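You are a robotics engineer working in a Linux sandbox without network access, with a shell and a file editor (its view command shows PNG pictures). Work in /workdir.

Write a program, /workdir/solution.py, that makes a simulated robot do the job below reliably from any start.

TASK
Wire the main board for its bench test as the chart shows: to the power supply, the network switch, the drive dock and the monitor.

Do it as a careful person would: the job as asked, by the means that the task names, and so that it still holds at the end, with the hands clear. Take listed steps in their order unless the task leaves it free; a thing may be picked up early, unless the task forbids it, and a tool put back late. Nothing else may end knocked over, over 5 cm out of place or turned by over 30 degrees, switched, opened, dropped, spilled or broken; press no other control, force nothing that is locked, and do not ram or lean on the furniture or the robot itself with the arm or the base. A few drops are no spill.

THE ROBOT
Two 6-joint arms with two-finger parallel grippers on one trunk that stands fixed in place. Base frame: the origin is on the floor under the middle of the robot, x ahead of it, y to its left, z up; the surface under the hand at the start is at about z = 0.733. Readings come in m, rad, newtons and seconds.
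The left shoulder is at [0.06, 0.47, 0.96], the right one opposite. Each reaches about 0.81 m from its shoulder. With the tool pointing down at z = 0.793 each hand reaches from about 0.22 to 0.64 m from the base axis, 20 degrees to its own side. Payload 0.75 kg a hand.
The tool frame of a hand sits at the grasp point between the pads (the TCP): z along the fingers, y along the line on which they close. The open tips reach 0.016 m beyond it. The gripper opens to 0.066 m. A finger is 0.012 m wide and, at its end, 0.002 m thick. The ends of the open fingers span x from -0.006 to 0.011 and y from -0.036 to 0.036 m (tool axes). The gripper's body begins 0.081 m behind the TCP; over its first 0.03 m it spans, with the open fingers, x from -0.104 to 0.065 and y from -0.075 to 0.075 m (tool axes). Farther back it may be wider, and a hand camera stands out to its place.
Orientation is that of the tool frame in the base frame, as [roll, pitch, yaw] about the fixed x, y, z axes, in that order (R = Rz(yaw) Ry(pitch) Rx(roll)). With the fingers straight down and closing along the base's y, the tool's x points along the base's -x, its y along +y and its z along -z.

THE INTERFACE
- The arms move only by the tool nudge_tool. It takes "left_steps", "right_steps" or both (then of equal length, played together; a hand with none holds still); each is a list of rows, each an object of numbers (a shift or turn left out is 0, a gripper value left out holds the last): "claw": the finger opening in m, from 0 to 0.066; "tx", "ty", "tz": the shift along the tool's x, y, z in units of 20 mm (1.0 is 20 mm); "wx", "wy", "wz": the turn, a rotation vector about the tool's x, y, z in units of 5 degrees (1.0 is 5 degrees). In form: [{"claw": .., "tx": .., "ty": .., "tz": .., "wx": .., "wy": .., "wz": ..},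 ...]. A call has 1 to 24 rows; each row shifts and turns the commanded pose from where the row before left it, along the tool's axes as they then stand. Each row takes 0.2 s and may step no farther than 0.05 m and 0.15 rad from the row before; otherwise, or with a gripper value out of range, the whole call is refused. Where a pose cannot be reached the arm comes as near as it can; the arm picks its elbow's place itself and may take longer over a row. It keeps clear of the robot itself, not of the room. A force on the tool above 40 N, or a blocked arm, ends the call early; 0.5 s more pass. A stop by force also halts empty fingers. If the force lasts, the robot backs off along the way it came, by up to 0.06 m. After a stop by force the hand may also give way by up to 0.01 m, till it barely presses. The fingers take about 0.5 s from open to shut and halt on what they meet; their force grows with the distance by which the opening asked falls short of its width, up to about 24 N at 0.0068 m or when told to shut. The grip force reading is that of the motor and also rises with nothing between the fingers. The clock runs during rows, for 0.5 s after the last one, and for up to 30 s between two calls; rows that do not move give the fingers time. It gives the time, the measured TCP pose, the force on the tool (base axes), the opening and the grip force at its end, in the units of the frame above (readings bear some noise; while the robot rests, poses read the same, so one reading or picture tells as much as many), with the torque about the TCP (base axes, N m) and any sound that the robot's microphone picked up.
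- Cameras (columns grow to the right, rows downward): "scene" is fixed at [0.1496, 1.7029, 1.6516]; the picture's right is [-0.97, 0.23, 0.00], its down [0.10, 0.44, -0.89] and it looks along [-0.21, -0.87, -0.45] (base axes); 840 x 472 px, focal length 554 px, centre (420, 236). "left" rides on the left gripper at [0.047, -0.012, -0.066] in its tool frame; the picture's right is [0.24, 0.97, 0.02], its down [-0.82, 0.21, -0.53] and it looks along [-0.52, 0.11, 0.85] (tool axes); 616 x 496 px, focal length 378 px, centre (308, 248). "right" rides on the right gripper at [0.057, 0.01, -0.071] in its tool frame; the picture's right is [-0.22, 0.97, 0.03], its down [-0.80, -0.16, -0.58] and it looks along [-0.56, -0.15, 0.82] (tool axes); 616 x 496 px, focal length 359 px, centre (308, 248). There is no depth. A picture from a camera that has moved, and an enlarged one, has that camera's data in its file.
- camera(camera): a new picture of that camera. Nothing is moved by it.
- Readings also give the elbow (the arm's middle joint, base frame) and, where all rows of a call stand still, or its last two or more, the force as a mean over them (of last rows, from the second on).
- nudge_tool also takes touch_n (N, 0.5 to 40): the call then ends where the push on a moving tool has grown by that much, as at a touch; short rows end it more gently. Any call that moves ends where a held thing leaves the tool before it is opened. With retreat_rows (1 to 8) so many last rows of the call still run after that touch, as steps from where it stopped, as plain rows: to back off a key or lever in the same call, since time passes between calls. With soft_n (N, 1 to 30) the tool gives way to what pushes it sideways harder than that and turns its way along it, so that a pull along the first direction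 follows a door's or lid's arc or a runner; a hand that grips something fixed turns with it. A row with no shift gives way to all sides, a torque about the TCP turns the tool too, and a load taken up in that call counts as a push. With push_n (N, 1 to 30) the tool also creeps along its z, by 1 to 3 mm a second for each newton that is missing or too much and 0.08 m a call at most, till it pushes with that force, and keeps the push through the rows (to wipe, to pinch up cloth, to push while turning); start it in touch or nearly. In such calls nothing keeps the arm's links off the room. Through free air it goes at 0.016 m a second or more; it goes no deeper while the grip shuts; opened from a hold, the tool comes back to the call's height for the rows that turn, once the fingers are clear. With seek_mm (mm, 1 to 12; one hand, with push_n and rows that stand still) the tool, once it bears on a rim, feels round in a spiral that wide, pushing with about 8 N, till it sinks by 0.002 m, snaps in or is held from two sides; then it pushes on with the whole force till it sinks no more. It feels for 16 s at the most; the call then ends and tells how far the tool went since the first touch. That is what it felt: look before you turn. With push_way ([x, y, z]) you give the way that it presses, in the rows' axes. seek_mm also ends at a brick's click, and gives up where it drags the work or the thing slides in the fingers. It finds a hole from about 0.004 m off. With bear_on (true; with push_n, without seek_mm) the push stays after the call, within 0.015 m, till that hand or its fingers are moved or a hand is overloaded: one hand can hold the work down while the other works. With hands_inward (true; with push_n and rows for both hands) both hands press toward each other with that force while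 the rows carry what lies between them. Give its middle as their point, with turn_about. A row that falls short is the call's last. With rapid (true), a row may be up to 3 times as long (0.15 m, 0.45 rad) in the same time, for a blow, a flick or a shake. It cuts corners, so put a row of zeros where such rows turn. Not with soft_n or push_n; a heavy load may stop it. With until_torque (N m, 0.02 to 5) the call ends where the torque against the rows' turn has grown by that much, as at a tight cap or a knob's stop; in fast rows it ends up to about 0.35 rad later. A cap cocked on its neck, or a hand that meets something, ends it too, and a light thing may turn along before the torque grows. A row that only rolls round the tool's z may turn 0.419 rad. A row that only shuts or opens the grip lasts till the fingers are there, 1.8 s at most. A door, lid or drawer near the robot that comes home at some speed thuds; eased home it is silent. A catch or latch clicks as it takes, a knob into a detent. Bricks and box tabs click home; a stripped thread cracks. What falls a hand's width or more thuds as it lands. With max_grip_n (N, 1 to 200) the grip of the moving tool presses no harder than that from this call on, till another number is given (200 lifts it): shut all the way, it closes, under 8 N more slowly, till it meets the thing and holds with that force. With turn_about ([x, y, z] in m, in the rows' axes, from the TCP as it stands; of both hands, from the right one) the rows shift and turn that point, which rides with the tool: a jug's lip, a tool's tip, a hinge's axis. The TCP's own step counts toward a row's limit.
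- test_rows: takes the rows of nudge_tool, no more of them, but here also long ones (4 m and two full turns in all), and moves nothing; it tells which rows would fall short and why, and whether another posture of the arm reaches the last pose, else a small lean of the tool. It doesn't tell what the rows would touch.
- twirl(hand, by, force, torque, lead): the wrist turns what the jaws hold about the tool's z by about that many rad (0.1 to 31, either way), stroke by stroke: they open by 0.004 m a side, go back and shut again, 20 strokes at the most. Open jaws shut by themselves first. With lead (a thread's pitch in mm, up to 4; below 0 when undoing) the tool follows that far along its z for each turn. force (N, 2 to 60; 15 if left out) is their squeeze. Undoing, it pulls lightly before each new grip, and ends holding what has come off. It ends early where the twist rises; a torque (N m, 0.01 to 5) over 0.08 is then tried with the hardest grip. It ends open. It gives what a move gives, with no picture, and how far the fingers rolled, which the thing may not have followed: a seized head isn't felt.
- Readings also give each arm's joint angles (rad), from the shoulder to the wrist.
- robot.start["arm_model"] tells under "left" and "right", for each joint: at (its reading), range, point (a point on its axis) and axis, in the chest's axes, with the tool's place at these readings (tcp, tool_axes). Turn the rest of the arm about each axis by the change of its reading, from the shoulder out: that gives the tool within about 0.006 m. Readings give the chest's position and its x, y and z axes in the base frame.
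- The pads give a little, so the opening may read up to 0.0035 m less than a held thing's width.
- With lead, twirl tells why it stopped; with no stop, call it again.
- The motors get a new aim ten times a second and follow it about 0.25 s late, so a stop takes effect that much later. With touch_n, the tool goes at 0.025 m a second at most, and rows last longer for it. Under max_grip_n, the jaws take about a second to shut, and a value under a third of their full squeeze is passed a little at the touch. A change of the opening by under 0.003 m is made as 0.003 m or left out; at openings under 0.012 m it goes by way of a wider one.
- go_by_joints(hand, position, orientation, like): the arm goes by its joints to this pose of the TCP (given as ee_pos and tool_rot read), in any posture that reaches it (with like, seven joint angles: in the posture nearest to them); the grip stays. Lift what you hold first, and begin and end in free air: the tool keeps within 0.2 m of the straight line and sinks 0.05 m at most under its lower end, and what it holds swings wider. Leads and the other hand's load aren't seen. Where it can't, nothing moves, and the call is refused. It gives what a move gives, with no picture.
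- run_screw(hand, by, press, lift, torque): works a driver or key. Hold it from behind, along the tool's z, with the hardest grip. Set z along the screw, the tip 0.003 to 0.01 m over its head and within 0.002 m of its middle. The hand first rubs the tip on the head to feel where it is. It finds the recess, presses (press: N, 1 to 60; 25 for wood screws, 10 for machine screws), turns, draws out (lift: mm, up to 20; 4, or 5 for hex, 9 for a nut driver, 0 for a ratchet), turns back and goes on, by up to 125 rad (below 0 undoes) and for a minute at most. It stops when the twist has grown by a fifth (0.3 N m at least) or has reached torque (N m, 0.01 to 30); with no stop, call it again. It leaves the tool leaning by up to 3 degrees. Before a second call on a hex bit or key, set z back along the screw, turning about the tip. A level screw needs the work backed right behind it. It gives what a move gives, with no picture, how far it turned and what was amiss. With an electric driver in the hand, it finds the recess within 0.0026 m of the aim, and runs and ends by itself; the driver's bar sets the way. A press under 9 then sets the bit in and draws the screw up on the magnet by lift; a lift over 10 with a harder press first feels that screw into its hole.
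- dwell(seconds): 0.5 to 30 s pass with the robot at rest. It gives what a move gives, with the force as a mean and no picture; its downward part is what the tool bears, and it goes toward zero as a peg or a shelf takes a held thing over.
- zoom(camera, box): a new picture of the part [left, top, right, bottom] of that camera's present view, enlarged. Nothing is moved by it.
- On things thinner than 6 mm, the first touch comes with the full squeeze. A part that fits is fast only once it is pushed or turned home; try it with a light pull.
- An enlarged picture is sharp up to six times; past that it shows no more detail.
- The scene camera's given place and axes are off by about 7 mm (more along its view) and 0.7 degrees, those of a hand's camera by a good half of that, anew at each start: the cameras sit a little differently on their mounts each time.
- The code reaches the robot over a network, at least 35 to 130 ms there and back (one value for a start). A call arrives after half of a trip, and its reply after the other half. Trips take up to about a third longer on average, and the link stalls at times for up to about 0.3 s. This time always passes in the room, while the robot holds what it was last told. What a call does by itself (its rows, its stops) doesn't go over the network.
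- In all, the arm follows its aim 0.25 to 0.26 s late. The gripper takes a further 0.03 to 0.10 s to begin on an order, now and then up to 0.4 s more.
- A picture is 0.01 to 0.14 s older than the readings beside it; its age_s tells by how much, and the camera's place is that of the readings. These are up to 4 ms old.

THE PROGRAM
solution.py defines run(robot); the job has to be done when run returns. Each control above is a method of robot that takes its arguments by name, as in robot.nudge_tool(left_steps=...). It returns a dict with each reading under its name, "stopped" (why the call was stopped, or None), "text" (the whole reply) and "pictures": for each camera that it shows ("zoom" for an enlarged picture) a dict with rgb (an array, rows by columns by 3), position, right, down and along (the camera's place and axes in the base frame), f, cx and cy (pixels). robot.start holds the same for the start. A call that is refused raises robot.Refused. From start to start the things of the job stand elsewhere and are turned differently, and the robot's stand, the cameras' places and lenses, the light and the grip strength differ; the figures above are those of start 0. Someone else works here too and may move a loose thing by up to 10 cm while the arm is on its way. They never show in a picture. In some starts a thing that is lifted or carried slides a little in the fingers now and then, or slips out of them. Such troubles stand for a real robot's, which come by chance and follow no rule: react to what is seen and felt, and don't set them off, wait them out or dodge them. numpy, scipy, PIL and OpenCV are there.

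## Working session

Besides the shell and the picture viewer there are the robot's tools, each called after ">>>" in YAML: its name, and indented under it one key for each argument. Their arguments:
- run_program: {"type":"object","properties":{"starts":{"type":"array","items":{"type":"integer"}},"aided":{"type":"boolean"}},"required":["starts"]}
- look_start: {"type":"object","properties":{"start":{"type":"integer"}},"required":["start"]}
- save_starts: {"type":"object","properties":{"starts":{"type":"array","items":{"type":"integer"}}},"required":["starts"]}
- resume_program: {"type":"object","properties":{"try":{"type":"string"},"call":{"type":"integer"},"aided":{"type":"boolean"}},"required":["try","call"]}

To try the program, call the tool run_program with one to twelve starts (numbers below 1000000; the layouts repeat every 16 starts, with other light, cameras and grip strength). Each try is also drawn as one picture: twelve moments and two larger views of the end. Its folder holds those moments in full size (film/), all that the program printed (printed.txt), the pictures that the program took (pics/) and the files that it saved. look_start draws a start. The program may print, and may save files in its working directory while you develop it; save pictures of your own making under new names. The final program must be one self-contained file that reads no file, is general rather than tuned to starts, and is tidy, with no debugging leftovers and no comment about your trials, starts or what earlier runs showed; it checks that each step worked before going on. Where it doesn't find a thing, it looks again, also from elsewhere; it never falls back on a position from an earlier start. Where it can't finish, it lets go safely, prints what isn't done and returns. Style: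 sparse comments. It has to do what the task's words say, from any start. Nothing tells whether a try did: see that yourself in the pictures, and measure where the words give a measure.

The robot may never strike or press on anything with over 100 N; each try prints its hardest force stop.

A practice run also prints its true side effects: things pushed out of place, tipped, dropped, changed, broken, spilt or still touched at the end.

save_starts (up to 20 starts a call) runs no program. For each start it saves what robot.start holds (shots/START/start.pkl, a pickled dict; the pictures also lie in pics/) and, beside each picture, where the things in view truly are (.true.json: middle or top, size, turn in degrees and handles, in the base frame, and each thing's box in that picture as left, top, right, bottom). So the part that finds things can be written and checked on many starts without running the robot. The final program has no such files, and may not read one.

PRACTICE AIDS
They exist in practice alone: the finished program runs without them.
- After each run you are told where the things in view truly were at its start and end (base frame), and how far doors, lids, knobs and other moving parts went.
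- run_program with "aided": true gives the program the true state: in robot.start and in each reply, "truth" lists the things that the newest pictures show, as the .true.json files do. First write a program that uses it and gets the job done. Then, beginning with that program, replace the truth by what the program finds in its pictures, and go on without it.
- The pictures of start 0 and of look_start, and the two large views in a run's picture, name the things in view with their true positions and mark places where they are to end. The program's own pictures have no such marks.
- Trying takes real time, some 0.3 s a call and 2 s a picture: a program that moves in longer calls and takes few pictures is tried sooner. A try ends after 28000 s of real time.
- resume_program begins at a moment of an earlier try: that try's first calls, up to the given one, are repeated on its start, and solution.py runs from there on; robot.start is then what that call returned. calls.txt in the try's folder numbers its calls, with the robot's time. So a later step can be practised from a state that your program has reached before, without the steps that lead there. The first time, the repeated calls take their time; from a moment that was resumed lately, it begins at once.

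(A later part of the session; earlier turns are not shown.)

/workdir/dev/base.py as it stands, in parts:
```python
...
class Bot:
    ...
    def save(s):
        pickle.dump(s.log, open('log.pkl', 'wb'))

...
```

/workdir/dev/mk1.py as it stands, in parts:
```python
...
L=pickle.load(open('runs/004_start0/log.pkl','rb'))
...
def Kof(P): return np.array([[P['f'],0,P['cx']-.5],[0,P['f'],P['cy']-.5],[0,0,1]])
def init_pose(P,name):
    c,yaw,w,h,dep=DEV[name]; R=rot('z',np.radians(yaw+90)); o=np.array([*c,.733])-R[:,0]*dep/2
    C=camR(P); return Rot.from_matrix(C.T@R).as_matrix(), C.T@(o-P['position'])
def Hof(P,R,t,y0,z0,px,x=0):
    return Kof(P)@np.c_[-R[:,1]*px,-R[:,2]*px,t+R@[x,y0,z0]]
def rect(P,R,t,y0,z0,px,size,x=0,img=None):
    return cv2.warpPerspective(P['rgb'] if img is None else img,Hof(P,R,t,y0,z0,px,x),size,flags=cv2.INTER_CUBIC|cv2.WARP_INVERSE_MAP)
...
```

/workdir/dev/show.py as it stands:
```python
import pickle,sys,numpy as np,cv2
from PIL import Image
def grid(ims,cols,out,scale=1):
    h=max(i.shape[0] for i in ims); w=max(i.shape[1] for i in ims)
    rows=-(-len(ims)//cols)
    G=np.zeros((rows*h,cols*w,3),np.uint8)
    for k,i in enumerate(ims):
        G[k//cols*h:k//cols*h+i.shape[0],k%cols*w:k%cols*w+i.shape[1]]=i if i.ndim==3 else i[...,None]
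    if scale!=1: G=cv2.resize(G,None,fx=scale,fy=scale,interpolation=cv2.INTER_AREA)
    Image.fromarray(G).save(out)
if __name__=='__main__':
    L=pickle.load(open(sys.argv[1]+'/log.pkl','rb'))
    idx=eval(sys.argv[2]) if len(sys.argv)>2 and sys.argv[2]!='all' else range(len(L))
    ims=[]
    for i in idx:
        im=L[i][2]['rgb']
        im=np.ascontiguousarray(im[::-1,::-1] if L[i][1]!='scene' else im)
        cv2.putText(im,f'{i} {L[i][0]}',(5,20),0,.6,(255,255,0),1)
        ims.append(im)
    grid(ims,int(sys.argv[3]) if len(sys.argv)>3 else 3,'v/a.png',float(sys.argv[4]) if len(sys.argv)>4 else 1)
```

View /workdir/v/a.png

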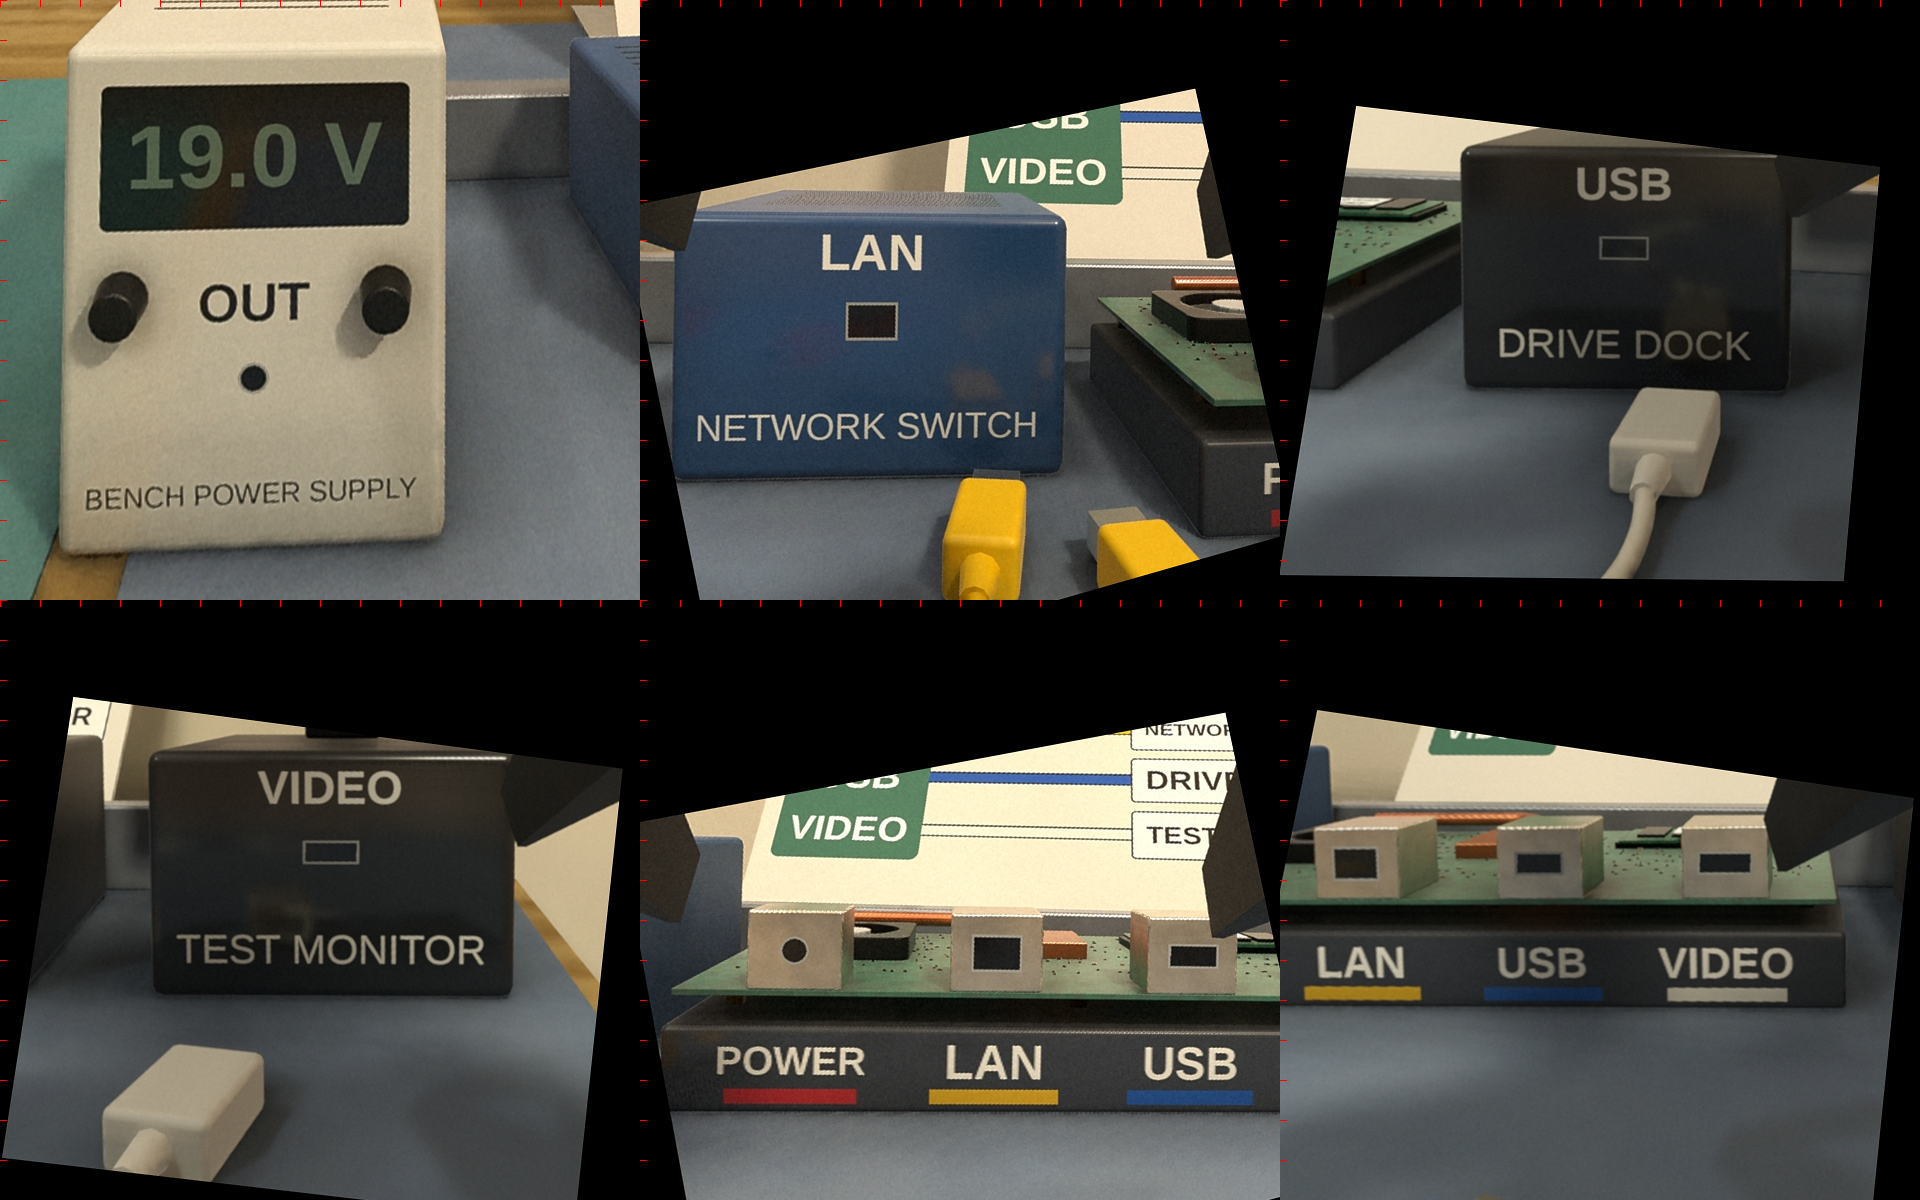

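```bash
cd /workdir && cat > dev/mk2.py <<'E'
from mk1 import *
from scipy.optimize import least_squares
PX=.0002
def gray(P): return P['rgb'].min(2).astype(np.float32)
def pr(P,R,t,X):
    c=X@R.T+t; return (c/c[:,2:])@Kof(P).T[:,:2]
def seed(name,i,pts,yz,off):
    P=L[i][2]; R,t=init_pose(P,name); H=Hof(P,R,t,{19:.14,61:.02}.get(i,.08),.13,.00025)
    uv=cv2.perspectiveTransform((np.array(pts,float)-off)[None],H)[0]
    X=np.c_[np.zeros(len(yz)),yz]
    r=least_squares(lambda p:np.r_[(pr(P,Rot.from_rotvec(p[:3]).as_matrix()@R,t+p[3:],X)-uv).ravel(),p[:3]*20],np.zeros(6)).x
    print(name,i,'rot err (obj frame)',np.degrees(R.T@r[:3]).round(1),'shift',(R.T@r[3:]*1e3).round(0))
    return Rot.from_rotvec(r[:3]).as_matrix()@R,t+r[3:]
cs=lambda w,h:[(w/2,h),(-w/2,h),(-w/2,0),(w/2,0)]
bar=lambda y:[(y+.0177,.0057),(y-.0177,.0057),(y-.0177,.002),(y+.0177,.002)]
SEED={'supply':{7:seed('supply',7,[(69,50),(445,42),(443,540),(61,556)],cs(.097,.127),(0,0))},
'switch':{11:seed('switch',11,[(673,214),(1066,216),(1062,474),(674,482)],cs(.107,.072),(640,0))},
'dock':{69:seed('dock',69,[(1461,146),(1793,154),(1789,391),(1464,387)],cs(.097,.071),(1280,0))},
'monitor':{77:seed('monitor',77,[(149,752),(517,754),(512,996),(154,993)],cs(.107,.071),(0,600))},
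'board':{19:seed('board',19,[(661,1024),(664,1110),(723,1089),(857,1089),(857,1104),(723,1104),(1127,1091),(1253,1091),(1253,1105),(1127,1105)],[(.117,.0235),(.117,0)]+bar(.0818)+bar(-.0273),(640,600)),
 61:seed('board',61,[(1845,931),(1845,1007),(1304,987),(1421,987),(1421,1000),(1304,1000),(1667,988),(1788,988),(1788,1002),(1667,1002)],[(-.117,.0235),(-.117,0)]+bar(.0273)+bar(-.0818),(1280,600))}}
VIEWS={'supply':[1,3,5,7],'switch':[9,11,13,15],'dock':[65,67,69,71],'monitor':[73,75,77,79],'board':[17,19,21,23,49,51,53,55,57,59,61,63]}
SIZE={'supply':(.056,.134),'switch':(.060,.078),'dock':(.056,.078),'monitor':(.060,.078),'board':(.124,.062)}
if __name__=='__main__':
  ims=[]
  for n,S in SEED.items():
    y0,z0=SIZE[n]
    for i,(R,t) in S.items():
        im=rect(L[i][2],R,t,y0,z0,.00025,(int(2*y0/.00025),int((z0+.006)/.00025)))
        for z in np.arange(0,z0,.01): cv2.line(im,(0,int((z0-z)/.00025)),(12,int((z0-z)/.00025)),(255,0,0))
        ims.append(im[:,:640] if i!=61 else im[:,-640:])
  grid(ims,3,'v/a.png',.7)
E
python3 dev/mk2.py
```

```text
supply 7 rot err (obj frame) [0.2 1.8 3.2] shift [  5.  17. -12.]
switch 11 rot err (obj frame) [ 0.4 -0.4  3.3] shift [20. 26.  3.]
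dock 69 rot err (obj frame) [ 0.9 -3.  -0. ] shift [35. -0. 20.]
monitor 77 rot err (obj frame) [ 0.2 -3.1 -1. ] shift [35. -2. 21.]
board 19 rot err (obj frame) [ 0.7 -0.9  1.4] shift [19. 25. -5.]
board 61 rot err (obj frame) [ 0.  -2.1 -0.6] shift [36. -7. 16.]
```

View /workdir/v/a.png

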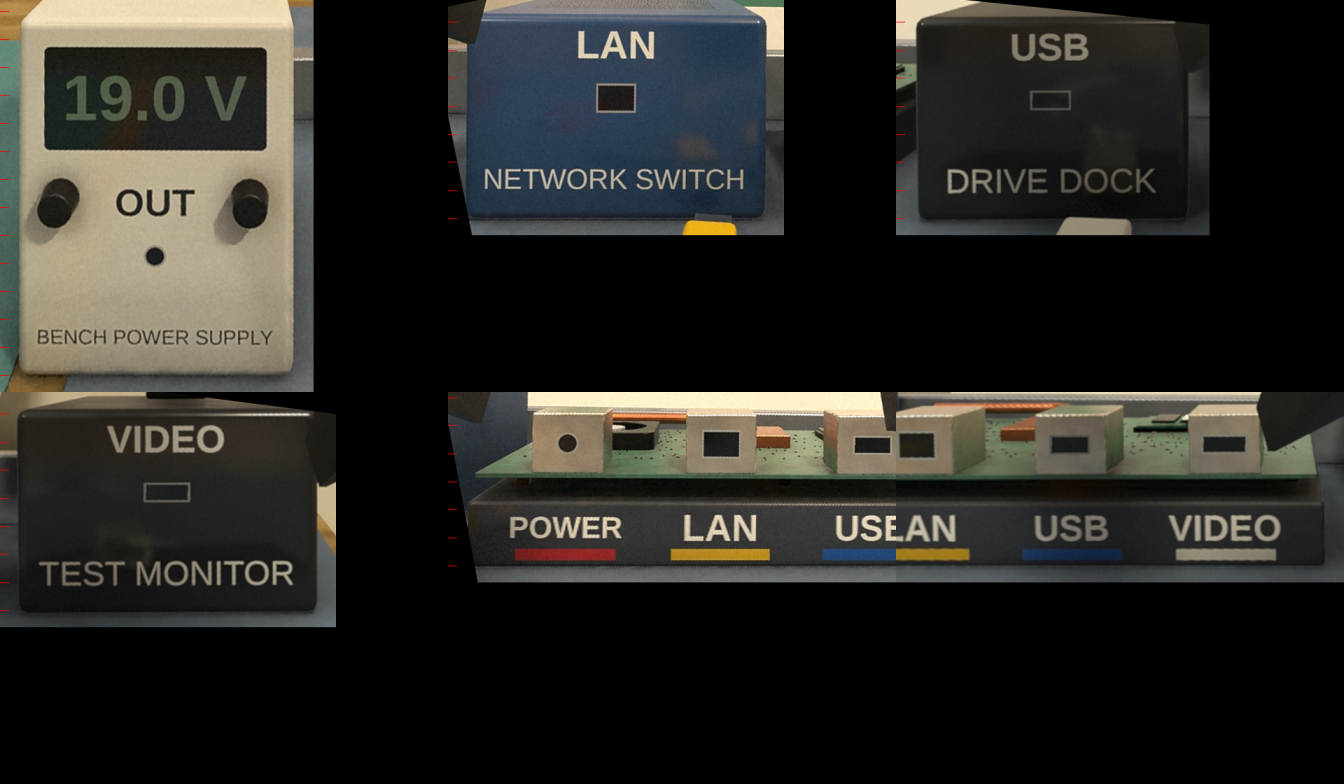

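```bash
cd /workdir && cat > dev/mk3.py <<'E'
from mk2 import *
PX=.00025
JY=[.0818,.0273,-.0273,-.0818]
REG={'supply':[(0,44,9,18),(0,6,36,48),(0,16,55,68),(0,43,77,120)],'switch':[(0,49,8,20),(0,10,35,51),(0,17,55,69)],
'dock':[(0,40,7,20),(0,10,36,49),(0,17,54,68)],'monitor':[(0,48,7,20),(0,11,36,49),(0,23,54,68)],
'board':[(y*1e3,w,7,20.5) for y,w in zip(JY,(22,16,16,22))]+[(y*1e3,w,42.6-h,42.6+h) for y,w,h in zip(JY,(6,9,9,10),(6,7.5,5.5,5.5))]}
def patches(n):
    out=[]
    for k,(yc,w,z0,z1) in enumerate(REG[n]):
        if z0>70: out+=[(yc+a*(w-5),z,5,5,k) for a in(-1,1) for z in (z0+5,z1-5)]
        elif 30<z0<45: out.append((yc,(z0+z1)/2,w,(z1-z0)/2,k))
        else: out+=[(y,(z0+z1)/2,6,(z1-z0)/2,k) for y in np.linspace(yc-w+6,yc+w-6,int(round((2*w-12)/8))+1)]
    return np.array(out)
def size(n): y0,z0=SIZE[n]; return (int(round(2*y0/PX))+1,int(round(z0/PX))+25)
def sub(m):
    _,s,_,(x,y)=cv2.minMaxLoc(m)
    if not(0<x<m.shape[1]-1 and 0<y<m.shape[0]-1): return 0,0,0
    f=lambda a,b,c:.5*(a-c)/(a-2*b+c-1e-9)
    return s,x+f(*m[y,x-1:x+2]),y+f(*m[y-1:y+2,x])
def track(n,T,P,R,t,r):
    y0,z0=SIZE[n]; m=60; w,h=size(n)
    I=cv2.GaussianBlur(rect(P,R,t,y0+m*PX,z0+m*PX,PX,(w+2*m,h+2*m),img=gray(P)),(0,0),1); Tb=cv2.GaussianBlur(T,(0,0),1)
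    out=[]
    for j,(y,z,a,b,k) in enumerate(patches(n)):
        c,rw,a,b=int((y0-y/1e3)/PX),int((z0-z/1e3)/PX),int(a/1e3/PX),int(b/1e3/PX)
        s,dx,dy=sub(cv2.matchTemplate(I[rw+m-b-r:rw+m+b+r+1,c+m-a-r:c+m+a+r+1],Tb[rw-b:rw+b+1,c-a:c+a+1],cv2.TM_CCOEFF_NORMED))
        if s>.85: out.append((j,*pr(P,R,t,np.array([[0,y/1e3-(dx-r)*PX,z/1e3-(dy-r)*PX]]))[0]))
    return np.array(out).reshape(-1,3)
up=lambda R,t,p:(Rot.from_rotvec(p[:3]).as_matrix()@R,t+p[3:])
def hp(I): return cv2.GaussianBlur(I,(0,0),1)-cv2.GaussianBlur(I,(0,0),4)
def coarse(n,T,P,R,t,i):
    y0,z0=SIZE[n]; best=(-1,)
    Ts=hp(cv2.resize(T,None,fx=.25,fy=.25,interpolation=cv2.INTER_AREA)); c0,c1=8,Ts.shape[1]-8; r0=6
    if n=='board': c0,c1=(8,124) if i<30 else (124,240) if i>56 else (60,190); r0=40
    Ts=Ts[r0:-7,c0:c1]
    for s in np.arange(.9,1.35,.03):
        I=hp(rect(P,R,t*s,y0+.06,z0+.06,.001,(int(y0*2e3)+120,int(z0*1e3)+120),img=cv2.GaussianBlur(gray(P),(0,0),1.5)))
        _,v,_,(x,y)=cv2.minMaxLoc(cv2.matchTemplate(I,Ts,cv2.TM_CCOEFF_NORMED))
        if v>best[0]: best=(v,t*s+R@[0,-(x-60-c0)/1e3,-(y-60-r0)/1e3])
    return R,best[1]
OUT={}
for n in SEED:
    y0,z0=SIZE[n]; pose=dict(SEED[n]); pa=patches(n); X=np.c_[np.zeros(len(pa)),pa[:,:2]/1e3]
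    Ts=[rect(L[i][2],*pose[i],y0,z0,PX,size(n),img=gray(L[i][2])) for i in pose]
    T=Ts[0]
    if n=='board': T[:,T.shape[1]//2:]=Ts[1][:,T.shape[1]//2:]
    V=VIEWS[n]
    for i in V:
        if i not in pose: pose[i]=coarse(n,T,L[i][2],*init_pose(L[i][2],n),i)
    for it in range(4):
        obs={}
        for i in V:
            P=L[i][2]
            for r in (30,16,8) if it==0 else (6,):
                o=track(n,T,P,*pose[i],r)
                if len(o)<4: continue
                p=least_squares(lambda p:np.r_[(pr(P,*up(*pose[i],p),X[o[:,0].astype(int)])-o[:,1:]).ravel(),p[:3]*10],np.zeros(6),loss='soft_l1').x
                pose[i]=up(*pose[i],p)
            if len(o)>=6: obs[i]=o
        V2=list(obs); nk=len(REG[n]); kk=pa[:,4].astype(int)
        free=np.array([30<r[2]<45 and n=='board' or r[2]>70 for r in REG[n]])
        def res(p):
            d=p[6*len(V2):-1].reshape(-1,2); XX=X+np.c_[p[-1]*free[kk],d]
            return np.concatenate([(pr(L[i][2],*up(*pose[i],p[6*a:6*a+6]),XX[obs[i][:,0].astype(int)])-obs[i][:,1:]).ravel() for a,i in enumerate(V2)]+[d.ravel()*30,[p[-1]*(100 if it==2 else 1e6)]])
        r=least_squares(res,np.zeros(6*len(V2)+2*len(X)+1),loss='soft_l1',f_scale=.3,x_scale='jac')
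        print(n,it,[len(obs[i]) for i in V2],'of',len(X),'rms',np.sqrt(np.mean(r.fun**2)).round(3),'depth',(r.x[-1]*1e3).round(2),'maxd',np.abs(r.x[6*len(V2):-1]).max()*1e3)
        if it==2: continue
        for a,i in enumerate(V2): pose[i]=up(*pose[i],r.x[6*a:6*a+6])
        acc=np.zeros_like(T); wt=np.zeros_like(T)
        for i in V2:
            I=rect(L[i][2],*pose[i],y0,z0,PX,size(n),img=gray(L[i][2]))
            for k,(yc,w,a,b) in enumerate(REG[n]):
                if not set(np.where(kk==k)[0])<=set(obs[i][:,0].astype(int)): continue
                sl=np.s_[int((z0-b/1e3)/PX)-1:int((z0-a/1e3)/PX)+2,int((y0-(yc+w)/1e3)/PX)-1:int((y0-(yc-w)/1e3)/PX)+2]
                lo,hi=np.percentile(I[sl],[5,97]); q=(L[i][2]['f']/np.linalg.norm(pose[i][0]@[0,yc/1e3,0]+pose[i][1]))**4
                acc[sl]+=q*(I[sl]-lo)/(hi-lo); wt[sl]+=q
        from scipy.ndimage import distance_transform_edt as edt
        T=(acc/np.maximum(wt,1e-9))[tuple(edt(wt==0,return_distances=False,return_indices=True))].astype(np.float32)
    OUT[n]=(T,{i:pose[i] for i in V2})
pickle.dump(OUT,open('dev/tpl0.pkl','wb'))
ims=[]
for n,(T,pose) in OUT.items():
    y0,z0=SIZE[n]
    st=np.array([rect(L[i][2],*pose[i],y0,z0,PX,size(n)) for i in pose],float); st[st.sum(-1)==0]=np.nan
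    im=np.nan_to_num(np.nanmean(st,0)).astype(np.uint8); t=np.repeat((np.clip(T,0,1)*255).astype(np.uint8)[...,None],3,2)
    ims.append(np.hstack([im,t])[-340:] if n!='board' else np.vstack([im,t]))
grid(ims,2,'v/a.png',.7)
E
python3 dev/mk3.py 2>&1 | tail -22
```

```text
board 19 rot err (obj frame) [ 0.7 -0.9  1.4] shift [19. 25. -5.]
board 61 rot err (obj frame) [ 0.  -2.1 -0.6] shift [36. -7. 16.]
supply 0 [18, 18, 19, 19] of 19 rms 0.032 depth 0.0 maxd 0.07933969960558192
supply 1 [18, 18, 19, 19] of 19 rms 0.032 depth 0.0 maxd 0.014219368591512575
supply 2 [18, 18, 19, 19] of 19 rms 0.031 depth 0.07 maxd 0.02496163155265829
supply 3 [18, 18, 19, 19] of 19 rms 0.031 depth 0.0 maxd 0.013695501638355312
switch 0 [17, 17, 17, 17] of 17 rms 0.067 depth 0.0 maxd 0.20533097907745865
switch 1 [17, 17, 17, 17] of 17 rms 0.066 depth 0.0 maxd 0.021657326558253323
switch 2 [17, 17, 17, 17] of 17 rms 0.066 depth 0.0 maxd 0.023679771195511942
switch 3 [17, 17, 17, 17] of 17 rms 0.065 depth 0.0 maxd 0.02310700741941312
dock 0 [14, 14, 14, 14] of 14 rms 0.079 depth 0.0 maxd 0.15145694034494664
dock 1 [14, 14, 14, 14] of 14 rms 0.079 depth 0.0 maxd 0.03118743089413673
dock 2 [14, 14, 14, 14] of 14 rms 0.079 depth 0.0 maxd 0.0296357043541697
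dock 3 [14, 14, 14, 14] of 14 rms 0.078 depth 0.0 maxd 0.029129143950706964
monitor 0 [17, 17, 17, 17] of 17 rms 0.052 depth 0.0 maxd 0.05773996157258175
monitor 1 [17, 17, 17, 17] of 17 rms 0.052 depth 0.0 maxd 0.015950699821338645
monitor 2 [17, 17, 17, 17] of 17 rms 0.052 depth 0.0 maxd 0.014547513897247436
monitor 3 [17, 17, 17, 17] of 17 rms 0.051 depth 0.0 maxd 0.014594161956145055
board 0 [15, 14, 20, 19, 20, 20, 14] of 20 rms 0.038 depth -0.0 maxd 1.138263565372021
board 1 [15, 14, 20, 19, 20, 20, 14] of 20 rms 0.027 depth -0.0 maxd 0.018261379870679717
board 2 [15, 14, 20, 19, 20, 20, 14] of 20 rms 0.027 depth 0.0 maxd 0.010543904242294053
board 3 [15, 14, 20, 19, 20, 20, 14] of 20 rms 0.027 depth 0.0 maxd 0.010499643017240455
```

View /workdir/v/a.png

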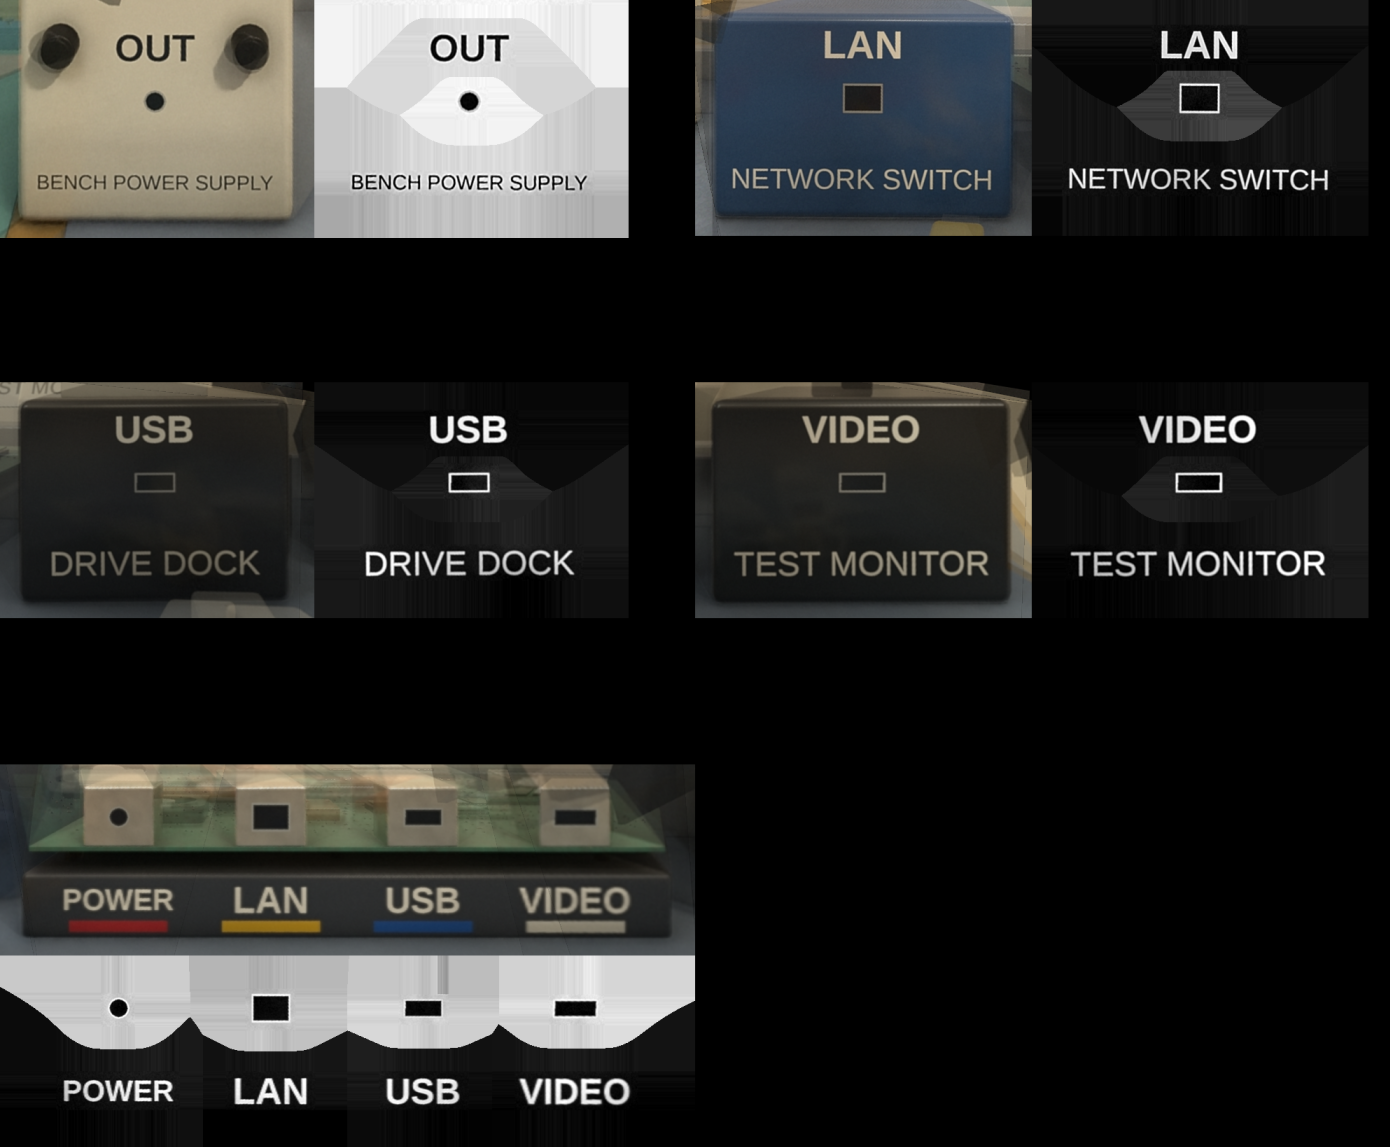

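```bash
cd /workdir && cat > dev/mk4.py <<'E'
import io,contextlib
with contextlib.redirect_stdout(io.StringIO()):
    from mk2 import *
PX=.00025
O=pickle.load(open('dev/tpl0.pkl','rb'))
from scipy.special import erf
from scipy.ndimage import map_coordinates as mc
def samp(n,Y,Z,T=None):
    y0,z0=SIZE[n]; return mc(O[n][0] if T is None else T,[(z0-Z/1e3)/PX,(y0-Y/1e3)/PX],order=1)
def port(n,y,w,h,rnd):
    Y,Z=np.meshgrid(y+np.arange(-w/2-1.8,w/2+1.8,.2),42.6+np.arange(-h/2-1.8,h/2+1.8,.2)); I=samp(n,Y,Z).ravel()
    def f(p,ret=False):
        d=np.hypot(Y-p[0],Z-p[1])-p[2]/2 if rnd else np.maximum(abs(Y-p[0])-p[2]/2,abs(Z-p[1])-p[3]/2)
        a=.5+.5*erf(d/p[4]).ravel(); b=.5+.5*erf((d-.6)/p[4]).ravel()
        A=np.c_[1-a,a-b,b]; c=np.linalg.lstsq(A,I,rcond=None)[0]
        return c if ret else A@c-I
    r=min((least_squares(f,[y+dy,42.6+dz,w,h,.3]) for dy in(-.5,0,.5) for dz in (-.5,0,.5)),key=lambda r:r.cost); print(n,r.x.round(2),f(r.x,1).round(2)); return r.x
S=[(6.3,6.3,1),(12.8,9.2,0),(13,5.6,0),(15,5.6,0)]
G={}
B=[port('board',y,*s) for y,s in zip((81.8,27.3,-27.3,-81.8),S)]
for n,s in zip(('supply','switch','dock','monitor'),S):
    p=port(n,0,*s)
    Y,Z=np.meshgrid(np.arange(-47,47,.1),np.arange(7,20,.05)); A=np.arange(-1,1,.02)
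    sc=[(np.diff(samp(n,Y,Z+Y*np.radians(a)).mean(1))**2).sum() for a in A]; a=A[np.argmax(sc)]
    prof=samp(n,Y,Z+Y*np.radians(a)).mean(1); d=np.diff(prof)*(-1 if n=='supply' else 1); zl=(7+.05*(np.argmax(d)+np.argmin(d)+1)/2)
    Y,Z=np.meshgrid(np.arange(-22,22,.05),np.arange(55,68,.05)); I=samp(n,Y,Z); I=1-I if n=='supply' else I
    yy=Y[I>.55]; zz=Z[I>.55]
    print('   rot',a.round(2),'lowtext',(zl-p[1]).round(2),'label w',np.ptp(yy).round(2),'c',((yy.max()+yy.min())/2-p[0]).round(2),'z',((zz.max()+zz.min())/2-p[1]).round(2),'h',np.ptp(zz).round(2))
    G[n]=(p[0],p[1],a)
    for i,(R,t) in O[n][1].items():
        y0,z0=SIZE[n]; I=rect(L[i][2],R,t,y0,z0,PX,(int(2*y0/PX)+1,int(z0/PX))).astype(np.float32)
        g=np.linalg.norm(np.diff(cv2.GaussianBlur(I,(0,0),1),axis=1),axis=2)[-260:-20].mean(0); m=len(g)//2; hw=int({'supply':48.5,'dock':48.5}.get(n,53.5)*4)
        e=[ (y0-(m+s*hw-6+np.argmax(g[m+s*hw-6:m+s*hw+7])+.5)*PX)*1e3-p[0] for s in(-1,1)]
        print('      cam y',(-R.T@t*1e3).round(0),np.round(e,2))
for y in (81.8,27.3,-27.3,-81.8):
    Y,Z=np.meshgrid(y+np.arange(-22,22,.05),np.arange(7,20,.05)); I=samp('board',Y,Z); yy=Y[I>.55]; zz=Z[I>.55]
    print('board label w',np.ptp(yy).round(2),'c',((yy.max()+yy.min())/2).round(2),'z',((zz.max()+zz.min())/2).round(2),'h',np.ptp(zz).round(2))
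pickle.dump((G,B),open('dev/gauge.pkl','wb'))
E
python3 dev/mk4.py
```

```text
board [ 81.74  43.31   6.24 -86.13   0.26] [0.02 1.04 0.79]
board [27.36 43.26 12.54  8.71  0.32] [0.04 1.1  0.75]
board [-27.08  43.2   12.73   5.4    0.3 ] [0.03 0.96 0.8 ]
board [-81.4   43.14  14.6    5.32   0.39] [0.02 1.11 0.85]
supply [ 0.78 42.61  6.34  6.29  0.28] [0.01 0.74 0.96]
   rot 0.26 lowtext -28.94 label w 27.9 c -0.18 z 19.06 h 9.45
      cam y [-273.   -1.  182.] [ 48.84 -49.16]
      cam y [-274.   -1.  182.] [ 48.84 -49.16]
      cam y [-255. -127.  124.] [ 47.59 -50.41]
      cam y [-240.  -29.  205.] [ 48.34 -49.41]
switch [ 0.2  42.98 12.98  9.15  0.34] [0.04 1.27 0.24]
   rot 0.38 lowtext -28.86 label w 27.1 c 0.05 z 19.14 h 9.85
      cam y [-196.   56.  115.] [ 54.17 -52.83]
      cam y [-213.  -21.   87.] [ 53.17 -53.83]
      cam y [-186.  -95.  106.] [ 52.42 -55.08]
      cam y [-168.  -20.  158.] [ 53.67 -53.58]
dock [ 0.8  42.24 13.15  5.62  0.41] [0.06 1.39 0.13]
   rot -0.4 lowtext -28.76 label w 27.15 c 0.23 z 18.99 h 9.75
      cam y [-187.  112.   97.] [ 48.83 -47.92]
      cam y [-223.   31.   74.] [ 48.83 -47.92]
      cam y [-214.  -40.   95.] [ 48.08 -48.92]
      cam y [-176.   31.  166.] [ 48.58 -47.92]
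monitor [ 0.45 42.24 15.15  5.62  0.43] [0.02 1.49 0.08]
   rot -0.2 lowtext -25.26 label w 41.5 c 0.5 z 19.14 h 9.75
      cam y [-189.  108.  101.] [ 53.68 -52.57]
      cam y [-225.   27.   73.] [ 53.93 -53.07]
      cam y [-221.  -13.   85.] [ 52.93 -53.57]
      cam y [-200.   16.  136.] [ 53.18 -53.07]
board label w 38.75 c 81.78 z 13.8 h 7.6
board label w 25.45 c 27.43 z 13.67 h 9.25
board label w 25.65 c -26.97 z 13.57 h 9.15
board label w 38.95 c -81.07 z 13.52 h 9.15
```

```bash
cd /workdir && mkdir -p src && cat > dev/mk5.py <<'E'
import io,contextlib,base64,textwrap,zlib,lzma
with contextlib.redirect_stdout(io.StringIO()):
    from mk4 import *
K={'supply':1.026,'switch':1.026,'dock':1.033,'monitor':1.030,'board':1.0298}
B=np.array(B); G['board']=(B[:,0].mean(),B[:,1].mean(),np.degrees(np.polyfit(B[:,0],B[:,1],1)[0]))
W=[('supply',0,19.5,17),('supply',0,-29.5,45),('switch',0,19.5,17),('switch',0,-29.5,50),('dock',0,19.5,17),('dock',0,-29.5,41),('monitor',0,19.5,24),('monitor',0,-26,49),
('board',84,-30.5,22),('board',28,-30.5,16),('board',-28,-30.5,16),('board',-84,-30.5,22)]
out=[]
for n,y,z,w in W:
    Y,Z=np.meshgrid(y+w-np.arange(8*w+1)*.25,z+6-np.arange(49)*.25); gy,gz,a=G[n]; a=np.radians(a)
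    I=samp(n,gy+(Y-Z*a)/K[n],gz+(Z+Y*a)/K[n])
    if n=='supply': I=1-I
    lo=np.median(I); hi=np.percentile(I,98); I=np.clip((I-lo)/(hi-lo),0,1)
    I=np.digitize(I,[.25,.5,.75]); I[:2]=0; I[-2:]=0
    out.append(I)
A=np.hstack(out).astype(np.uint8); print(A.shape)
for nm,b in (('zl',zlib.compress(A.T.tobytes(),9)),('lz',lzma.compress(A.T.tobytes(),lzma.FORMAT_ALONE)),('png1',cv2.imencode('.png',(A>1).astype(np.uint8)*255,[cv2.IMWRITE_PNG_BILEVEL,1,cv2.IMWRITE_PNG_COMPRESSION,9])[1].tobytes()),('z1',zlib.compress((A>1).T.astype(np.uint8).tobytes(),9))): print(nm,len(b))
b=cv2.imencode('.png',(A>1).astype(np.uint8)*255,[cv2.IMWRITE_PNG_BILEVEL,1,cv2.IMWRITE_PNG_COMPRESSION,9])[1].tobytes()
open('src/90_lettering.py','w').write('\n\n# The printed words of PANELS side by side, as a PNG of 4 px a mm.\nLETTERING = """\n'+'\n'.join(textwrap.wrap(base64.b64encode(b).decode(),108))+'\n"""\n')
Image.fromarray(np.vstack([(A[:,:1350]>1),(A[:,1340:2690]>1)]).astype(np.uint8)*255).save('v/a.png')
E
python3 dev/mk5.py
cat > src/00_head.py <<'E'
"""Wires the main board to the supply, the switch, the dock and the monitor.

Panels and plugs are located in the hand cameras by fitting their known shapes. Each plug is taken by its
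sides, lined up with its socket by sight, pushed home and checked.
"""
import base64
import functools
from collections import namedtuple

import cv2
import numpy as np
from scipy.optimize import least_squares
from scipy.spatial.transform import Rotation

MM = 0.001
DEG = np.pi / 180
SIDE = {"left": 1, "right": -1}

# Sizes are nominal, in mm; the actual scale is measured. Frames of panels and plugs: x points the way a
# plug goes in, y left, z up. A panel's origin is on its face, at socket height; a plug's at its shoulder.
Lead = namedtuple("Lead", "device board_y body tip hole")
CHART = {
    "red": Lead("supply", 84, (36, 13, 13), 12, (6.5, 6.5)),
    "yellow": Lead("switch", 28, (36, 16, 14), 16, (13.1, 9.2)),
    "blue": Lead("dock", -28, (36, 18, 12), 12, (13.3, 5.7)),
    "white": Lead("monitor", -84, (36, 22, 13), 12, (15.3, 5.7)),
}
SOCKET_Z = 44

# size is depth, width, height; each word is y, z, half width.
Panel = namedtuple("Panel", "size words")
PANELS = {
    "supply": Panel((100, 100, 130), [(0, 19.5, 17), (0, -29.5, 45)]),
    "switch": Panel((100, 110, 75), [(0, 19.5, 17), (0, -29.5, 50)]),
    "dock": Panel((100, 100, 75), [(0, 19.5, 17), (0, -29.5, 41)]),
    "monitor": Panel((100, 110, 75), [(0, 19.5, 24), (0, -26, 49)]),
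    "board": Panel((100, 240, 56), [(84, -30.5, 22), (28, -30.5, 16), (-28, -30.5, 16), (-84, -30.5, 22)]),
}


# ---------------------------------------------------------------- geometry

def turn(vector):
    return cv2.Rodrigues(np.array(vector, float))[0]


def turn_of(R):
    return Rotation.from_matrix(R[:3, :3]).as_rotvec()


def frame(R=np.eye(3), p=(0, 0, 0)):
    T = np.eye(4)
    T[:3, :3], T[:3, 3] = R, p
    return T


def shift(x=0.0, y=0.0, z=0.0):
    return frame(p=(x, y, z))


def upright(p, heading):
    return frame(turn([0, 0, heading]), p)


def heading_of(T):
    return np.arctan2(T[1, 0], T[0, 0])


def inv(T):
    return frame(T[:3, :3].T, -T[:3, :3].T @ T[:3, 3])


def apply(T, points):
    return np.asarray(points, float) @ T[:3, :3].T + T[:3, 3]


def moved(T, d):
    return T @ frame(turn(d[3:]), d[:3])


def offset(A, B):
    """Shift and turn from A to B, in A's axes."""
    D = inv(A) @ B
    return np.r_[D[:3, 3], turn_of(D)]


def scaled(T, s):
    return frame(T[:3, :3], T[:3, 3] * s)


def wrap(angle):
    return (angle + np.pi) % (2 * np.pi) - np.pi


def norm(v):
    return float(np.linalg.norm(v))
E
cat > src/10_panel.py <<'E'


# ---------------------------------------------------------------- pictures

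class View:
    def __init__(self, picture):
        self.rgb = np.asarray(picture["rgb"], np.float32)
        self.f = picture["f"]
        self.K = np.array([[self.f, 0, picture["cx"] - 0.5], [0, self.f, picture["cy"] - 0.5], [0, 0, 1]])
        axes = np.array([picture["right"], picture["down"], picture["along"]], float).T
        self.pose = frame(Rotation.from_matrix(axes).as_matrix(), picture["position"])
        self.grey = self.rgb.min(axis=2)

    def project(self, T, points):
        c = apply(T, points)
        return c[..., :2] / np.maximum(c[..., 2:], 1e-3) * self.f + self.K[:2, 2]

    def inside(self, uv, margin=0):
        return np.all((uv >= margin) & (uv <= np.array(self.grey.shape[::-1]) - 1 - margin), axis=-1)

    def jacobian(self, T, points):
        """Pixel motion of the points per shift and turn of T in its own axes."""
        c = apply(T, points)
        by_point = np.zeros((len(c), 2, 3))
        by_point[:, 0, 0] = by_point[:, 1, 1] = self.f / c[:, 2]
        by_point[:, :, 2] = -self.f * c[:, :2] / c[:, 2:] ** 2
        by_shift = by_point @ T[:3, :3]
        return np.concatenate([by_shift, np.cross(points[:, None], by_shift)], axis=2)

    def face_on(self, T, corner, size, step):
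        """The plane x = 0 of T as seen from the front; corner is the y, z of its first pixel."""
        H = self.K @ np.c_[-T[:3, 1] * step, -T[:3, 2] * step, apply(T, (0, *corner))]
        shrink = step * self.f / max(T[2, 3], 0.03)
        grey = cv2.GaussianBlur(self.grey, (0, 0), 0.4 * shrink) if shrink > 1.2 else self.grey
        return cv2.warpPerspective(grey, H, size, flags=cv2.INTER_LINEAR | cv2.WARP_INVERSE_MAP,
                                   borderMode=cv2.BORDER_REPLICATE)


def robust_step(J, error, spread, T, prior, slack):
    """One Gauss-Newton step on pixel errors, pulled toward a prior pose."""
    w = 1 / (1 + (error / (2.5 * spread)) ** 2) ** 2 / spread ** 2
    stiff = 1 / np.asarray(slack) ** 2
    normal = (J.T * w) @ J + np.diag(stiff)
    return moved(T, np.linalg.solve(normal, (J.T * w) @ error + stiff * offset(T, prior)))


def blur(image, sigma):
    return cv2.GaussianBlur(image, (0, 0), sigma)


def vertex(a, b, c):
    return np.clip(0.5 * (a - c) / (a - 2 * b + c - 1e-9), -1, 1)


# ---------------------------------------------------------------- panels

def sockets_of(name):
    return {c: lead.board_y if name == "board" else 0 for c, lead in CHART.items()
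            if name in ("board", lead.device)}


@functools.cache
def panel_image(name, step):
    """Drawing of a panel at step mm a pixel, the y, z of its first pixel, and its marks."""
    (_, width, height), words = PANELS[name]
    y0, z0 = width / 2 - 2, height - SOCKET_Z - 2
    y, z = np.meshgrid(np.arange(y0, -y0 - 0.1, -0.25), np.arange(z0, 1.9 - SOCKET_Z, -0.25))
    ground = {"supply": 1.0, "switch": 0.15}.get(name, 0.03)
    image = np.full(y.shape, ground, np.float32)
    lettering = cv2.imdecode(np.frombuffer(base64.b64decode(LETTERING), np.uint8), cv2.IMREAD_GRAYSCALE) > 0
    column = sum(8 * w + 1 for n in list(PANELS)[:list(PANELS).index(name)] for _, _, w in PANELS[n].words)
    marks = []
    for wy, wz, w in words:
        r, c = round(4 * (z0 - wz - 6)), round(4 * (y0 - wy - w))
        image[r:r + 49, c:c + 8 * w + 1][lettering[:, column:column + 8 * w + 1]] = name != "supply"
        column += 8 * w + 1
        marks += [(v, wz, 5, 6) for v in np.linspace(wy - w + 5, wy + w - 5, round((w - 5) / 2.5) + 1)]
    for colour, sy in sockets_of(name).items():
        w, h = np.divide(CHART[colour].hole, 2)
        d = np.hypot(y - sy, z) - w if colour == "red" else np.maximum(abs(y - sy) - w, abs(z) - h)
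        if name == "board":
            image[(abs(y - sy) < 13) & (abs(z) < 10.5)] = 0.6
        for edge, value in ((0.6, 0.75), (0, 0.0)):
            image += np.clip(0.5 + 4 * (edge - d), 0, 1) * (value - image)
        marks.append((sy, 0, w + 2.5, h + 2.5))
    if name == "supply":
        image[(abs(y) < 40.7) & (z > 38) & (z < 76)] = 0.1
    pick = round(step * 4)
    return blur(image, 0.9 * pick)[::pick, ::pick].copy(), (y0, z0), marks


def match_marks(view, name, T, step, reach):
    image, (y0, z0), marks = panel_image(name, step)
    r = round(reach / step)
    size = (image.shape[1] + 2 * r, image.shape[0] + 2 * r)
    seen = blur(view.face_on(T, ((y0 + r * step) * MM, (z0 + r * step) * MM), size, step * MM), 0.8)
    coarse = T[2, 3] / view.f / (step * MM)
    image = blur(image, 0.7 * coarse) if coarse > 0.7 else image
    points, found = [], []
    for y, z, w, h in marks:
        if not view.inside(view.project(T, np.array([(0, y - w, z - h), (0, y + w, z + h)]) * MM)).all():
            continue
        c0, c1, r0, r1 = (round(v / step) for v in (y0 - y - w, y0 - y + w, z0 - z - h, z0 - z + h))
        score = cv2.matchTemplate(seen[r0:r1 + 2 * r + 1, c0:c1 + 2 * r + 1], image[r0:r1 + 1, c0:c1 + 1],
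                                  cv2.TM_CCOEFF_NORMED)
        _, best, _, (c, k) = cv2.minMaxLoc(score)
        if best > 0.75 and 0 < c < 2 * r and 0 < k < 2 * r:
            dy, dz = c - r + vertex(*score[k, c - 1:c + 2]), k - r + vertex(*score[k - 1:k + 2, c])
            points.append((0, y, z))
            found.append((0, y - dy * step, z - dz * step))
    return np.reshape(points, (-1, 3)) * MM, np.reshape(found, (-1, 3)) * MM


def fit_panel(view, name, guess, reach=8, slack=4 * DEG):
    """Pose of a panel in the camera (nominal scale) with its matched points and pixels, or None."""
    if guess[2, 3] < 0.04:
        return None
    T = guess
    fine = 0.25 if T[2, 3] / view.f < 0.45 * MM else 0.5
    for step, span in ((0.5, reach), (0.5, 3), (fine, 1.5)):
        points, found = match_marks(view, name, T, step, span)
        if len(points) < 5:
            return None
        d = found - points
        allowed = 0.8 * MM + 0.08 * np.linalg.norm(points - points[:, None], axis=2)
        agree = np.linalg.norm(d - d[:, None], axis=2) < allowed
        keep = agree[agree.sum(axis=1).argmax()]
        points, pixels = points[keep], view.project(T, found[keep])
        for spread in np.array([4, 2, 1, 0.5, 0.25, 0.12]) * MM * view.f / T[2, 3]:
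            error = (pixels - view.project(T, points)).ravel()
            T = robust_step(view.jacobian(T, points).reshape(-1, 6), error, max(spread * 0.6, 0.25), T, guess,
                            [0.05] * 3 + [slack] * 3)
    good = np.linalg.norm(pixels - view.project(T, points), axis=1) < max(0.7, 0.25 * MM * view.f / T[2, 3])
    return (T, points[good], pixels[good]) if good.sum() >= 6 else None


def search_panel(view, name, table_z, headings):
    """Finds a panel anywhere in a picture, standing on the table about one of these headings."""
    step = 1.25
    image, (y0, z0), marks = panel_image(name, step)
    pattern = image - blur(image, 3)
    camera = view.pose[:3, 3]
    drop = (camera[2] - table_z) / MM - SOCKET_Z
    hits = []
    for heading in headings:
        for distance in 130 * 1.07 ** np.arange(20):
            T = inv(view.pose) @ upright(camera, heading) @ shift(distance * MM, 0, -drop * MM)
            wide, tall = 0.75 * distance, 20 + 0.11 * (distance + drop ** 2 / distance)
            size = (image.shape[1] + round(2 * wide / step), image.shape[0] + round(2 * tall / step))
            seen = view.face_on(T, ((y0 + wide) * MM, (z0 + tall) * MM), size, step * MM)
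            seen = blur(np.sqrt(seen), 0.8)
            seen -= blur(seen, 3)
            seen[::2, ::2] += 0.3
            _, best, _, (c, r) = cv2.minMaxLoc(cv2.matchTemplate(seen, pattern, cv2.TM_CCOEFF_NORMED))
            hits.append((best, T @ shift(0, (wide - c * step) * MM, (tall - r * step) * MM)))
    hits.sort(key=lambda hit: -hit[0])
    for _, T in hits[:8]:
        fit = fit_panel(view, name, T, slack=10 * DEG)
        fit = fit and fit_panel(view, name, fit[0], slack=10 * DEG)
        if fit and len(fit[1]) >= 0.55 * len(marks) and np.ptp(fit[1][:, 2]) > 0.02:
            return fit
    return None
E
cat > dev/lib.py <<'E'
import glob,pickle,sys,time
for f in sorted(glob.glob('/workdir/src/*.py')): exec(compile(open(f).read(),f,'exec'))
from show import grid
np.set_printoptions(precision=3, suppress=True, linewidth=200)
NAMES={'bench power supply':'supply','network switch':'switch','drive dock':'dock','test monitor':'monitor','main board test rig':'board'}
def truth_of(L):
    D={};PL={}
    for e in L:
        T=e[4]
        if isinstance(T,dict): T=T['things']
        for t in T or []:
            if t['name'] in NAMES: D[NAMES[t['name']]]=t
            if t['name'].endswith('plug'): PL[tuple(t['centre'])]=t
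    return D,list(PL.values())
E
cat > dev/t.py <<'E'
from lib import *
OUT={}
for s in range(12):
    L=pickle.load(open(f'runs/005_start{s}/log.pkl','rb')); D,PL=truth_of(L); t0=time.time(); line=[]
    for i,(n,h,P,S,T) in enumerate(L):
        if n!='far': continue
        v=View(P); row=''
        for name in (('supply','switch','board') if h=='left' else ('board','dock','monitor')):
            f=search_panel(v,name,0.738,np.radians([-40,-20,0,20,40] if name=='supply' else [-18,0,18]))
            row+=f' {name[:2]}{len(f[1]):2d}' if f else ' ----'
            if f: OUT[s,i,name]=f
        line.append(row)
    print(s,' |'.join(line),round(time.time()-t0,1),len(D))
pickle.dump(OUT,open('dev/surv.pkl','wb'))
E
python3 dev/t.py
```

```text
(49, 2700)
zl 7659
lz 6474
png1 4244
z1 3824
0  ---- sw26 bo30 | su20 sw26 ---- | su24 sw26 ---- | bo30 ---- ---- | bo30 do22 mo29 | ---- do22 mo29 3.2 5
1  ---- ---- bo30 | ---- sw26 ---- | su24 sw22 ---- | bo30 do22 ---- | bo29 do22 mo29 | ---- do17 mo29 3.2 5
2  ---- sw26 ---- | ---- sw26 ---- | su24 sw20 ---- | bo29 do16 mo22 | bo17 do22 mo29 | ---- do20 mo29 3.0 5
3  ---- sw26 ---- | ---- sw26 ---- | su24 sw20 ---- | bo30 do20 ---- | ---- do19 mo29 | ---- do20 mo29 3.0 5
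4  su23 sw26 ---- | ---- sw26 ---- | ---- sw20 ---- | bo30 do22 ---- | bo29 do22 mo29 | ---- do17 mo29 3.0 5
5  ---- sw26 bo30 | su24 sw26 ---- | su24 sw26 ---- | bo30 ---- ---- | bo20 do22 mo29 | ---- do22 mo29 3.0 5
6  ---- sw20 bo29 | ---- sw26 ---- | ---- sw22 ---- | ---- do22 ---- | ---- do22 mo29 | ---- do22 mo29 3.0 5
7  ---- ---- ---- | su22 sw26 bo20 | su19 sw26 ---- | bo29 do22 ---- | bo29 do22 mo29 | ---- do22 mo29 3.3 5
8  ---- sw26 bo28 | su23 sw25 bo21 | su24 sw26 ---- | ---- do22 ---- | ---- ---- mo29 | ---- ---- ---- 3.1 5
9  ---- ---- bo30 | ---- sw26 ---- | su24 sw26 ---- | bo30 do22 mo29 | ---- do22 mo29 | ---- ---- mo29 2.8 5
10  su14 ---- bo30 | su23 sw26 ---- | su24 sw26 ---- | bo30 do18 ---- | bo25 do22 mo20 | ---- do17 mo29 3.1 5
11  ---- sw26 bo30 | su24 sw26 bo25 | su24 sw21 ---- | bo29 do22 mo29 | ---- do22 mo29 | ---- ---- mo27 3.0 5
```

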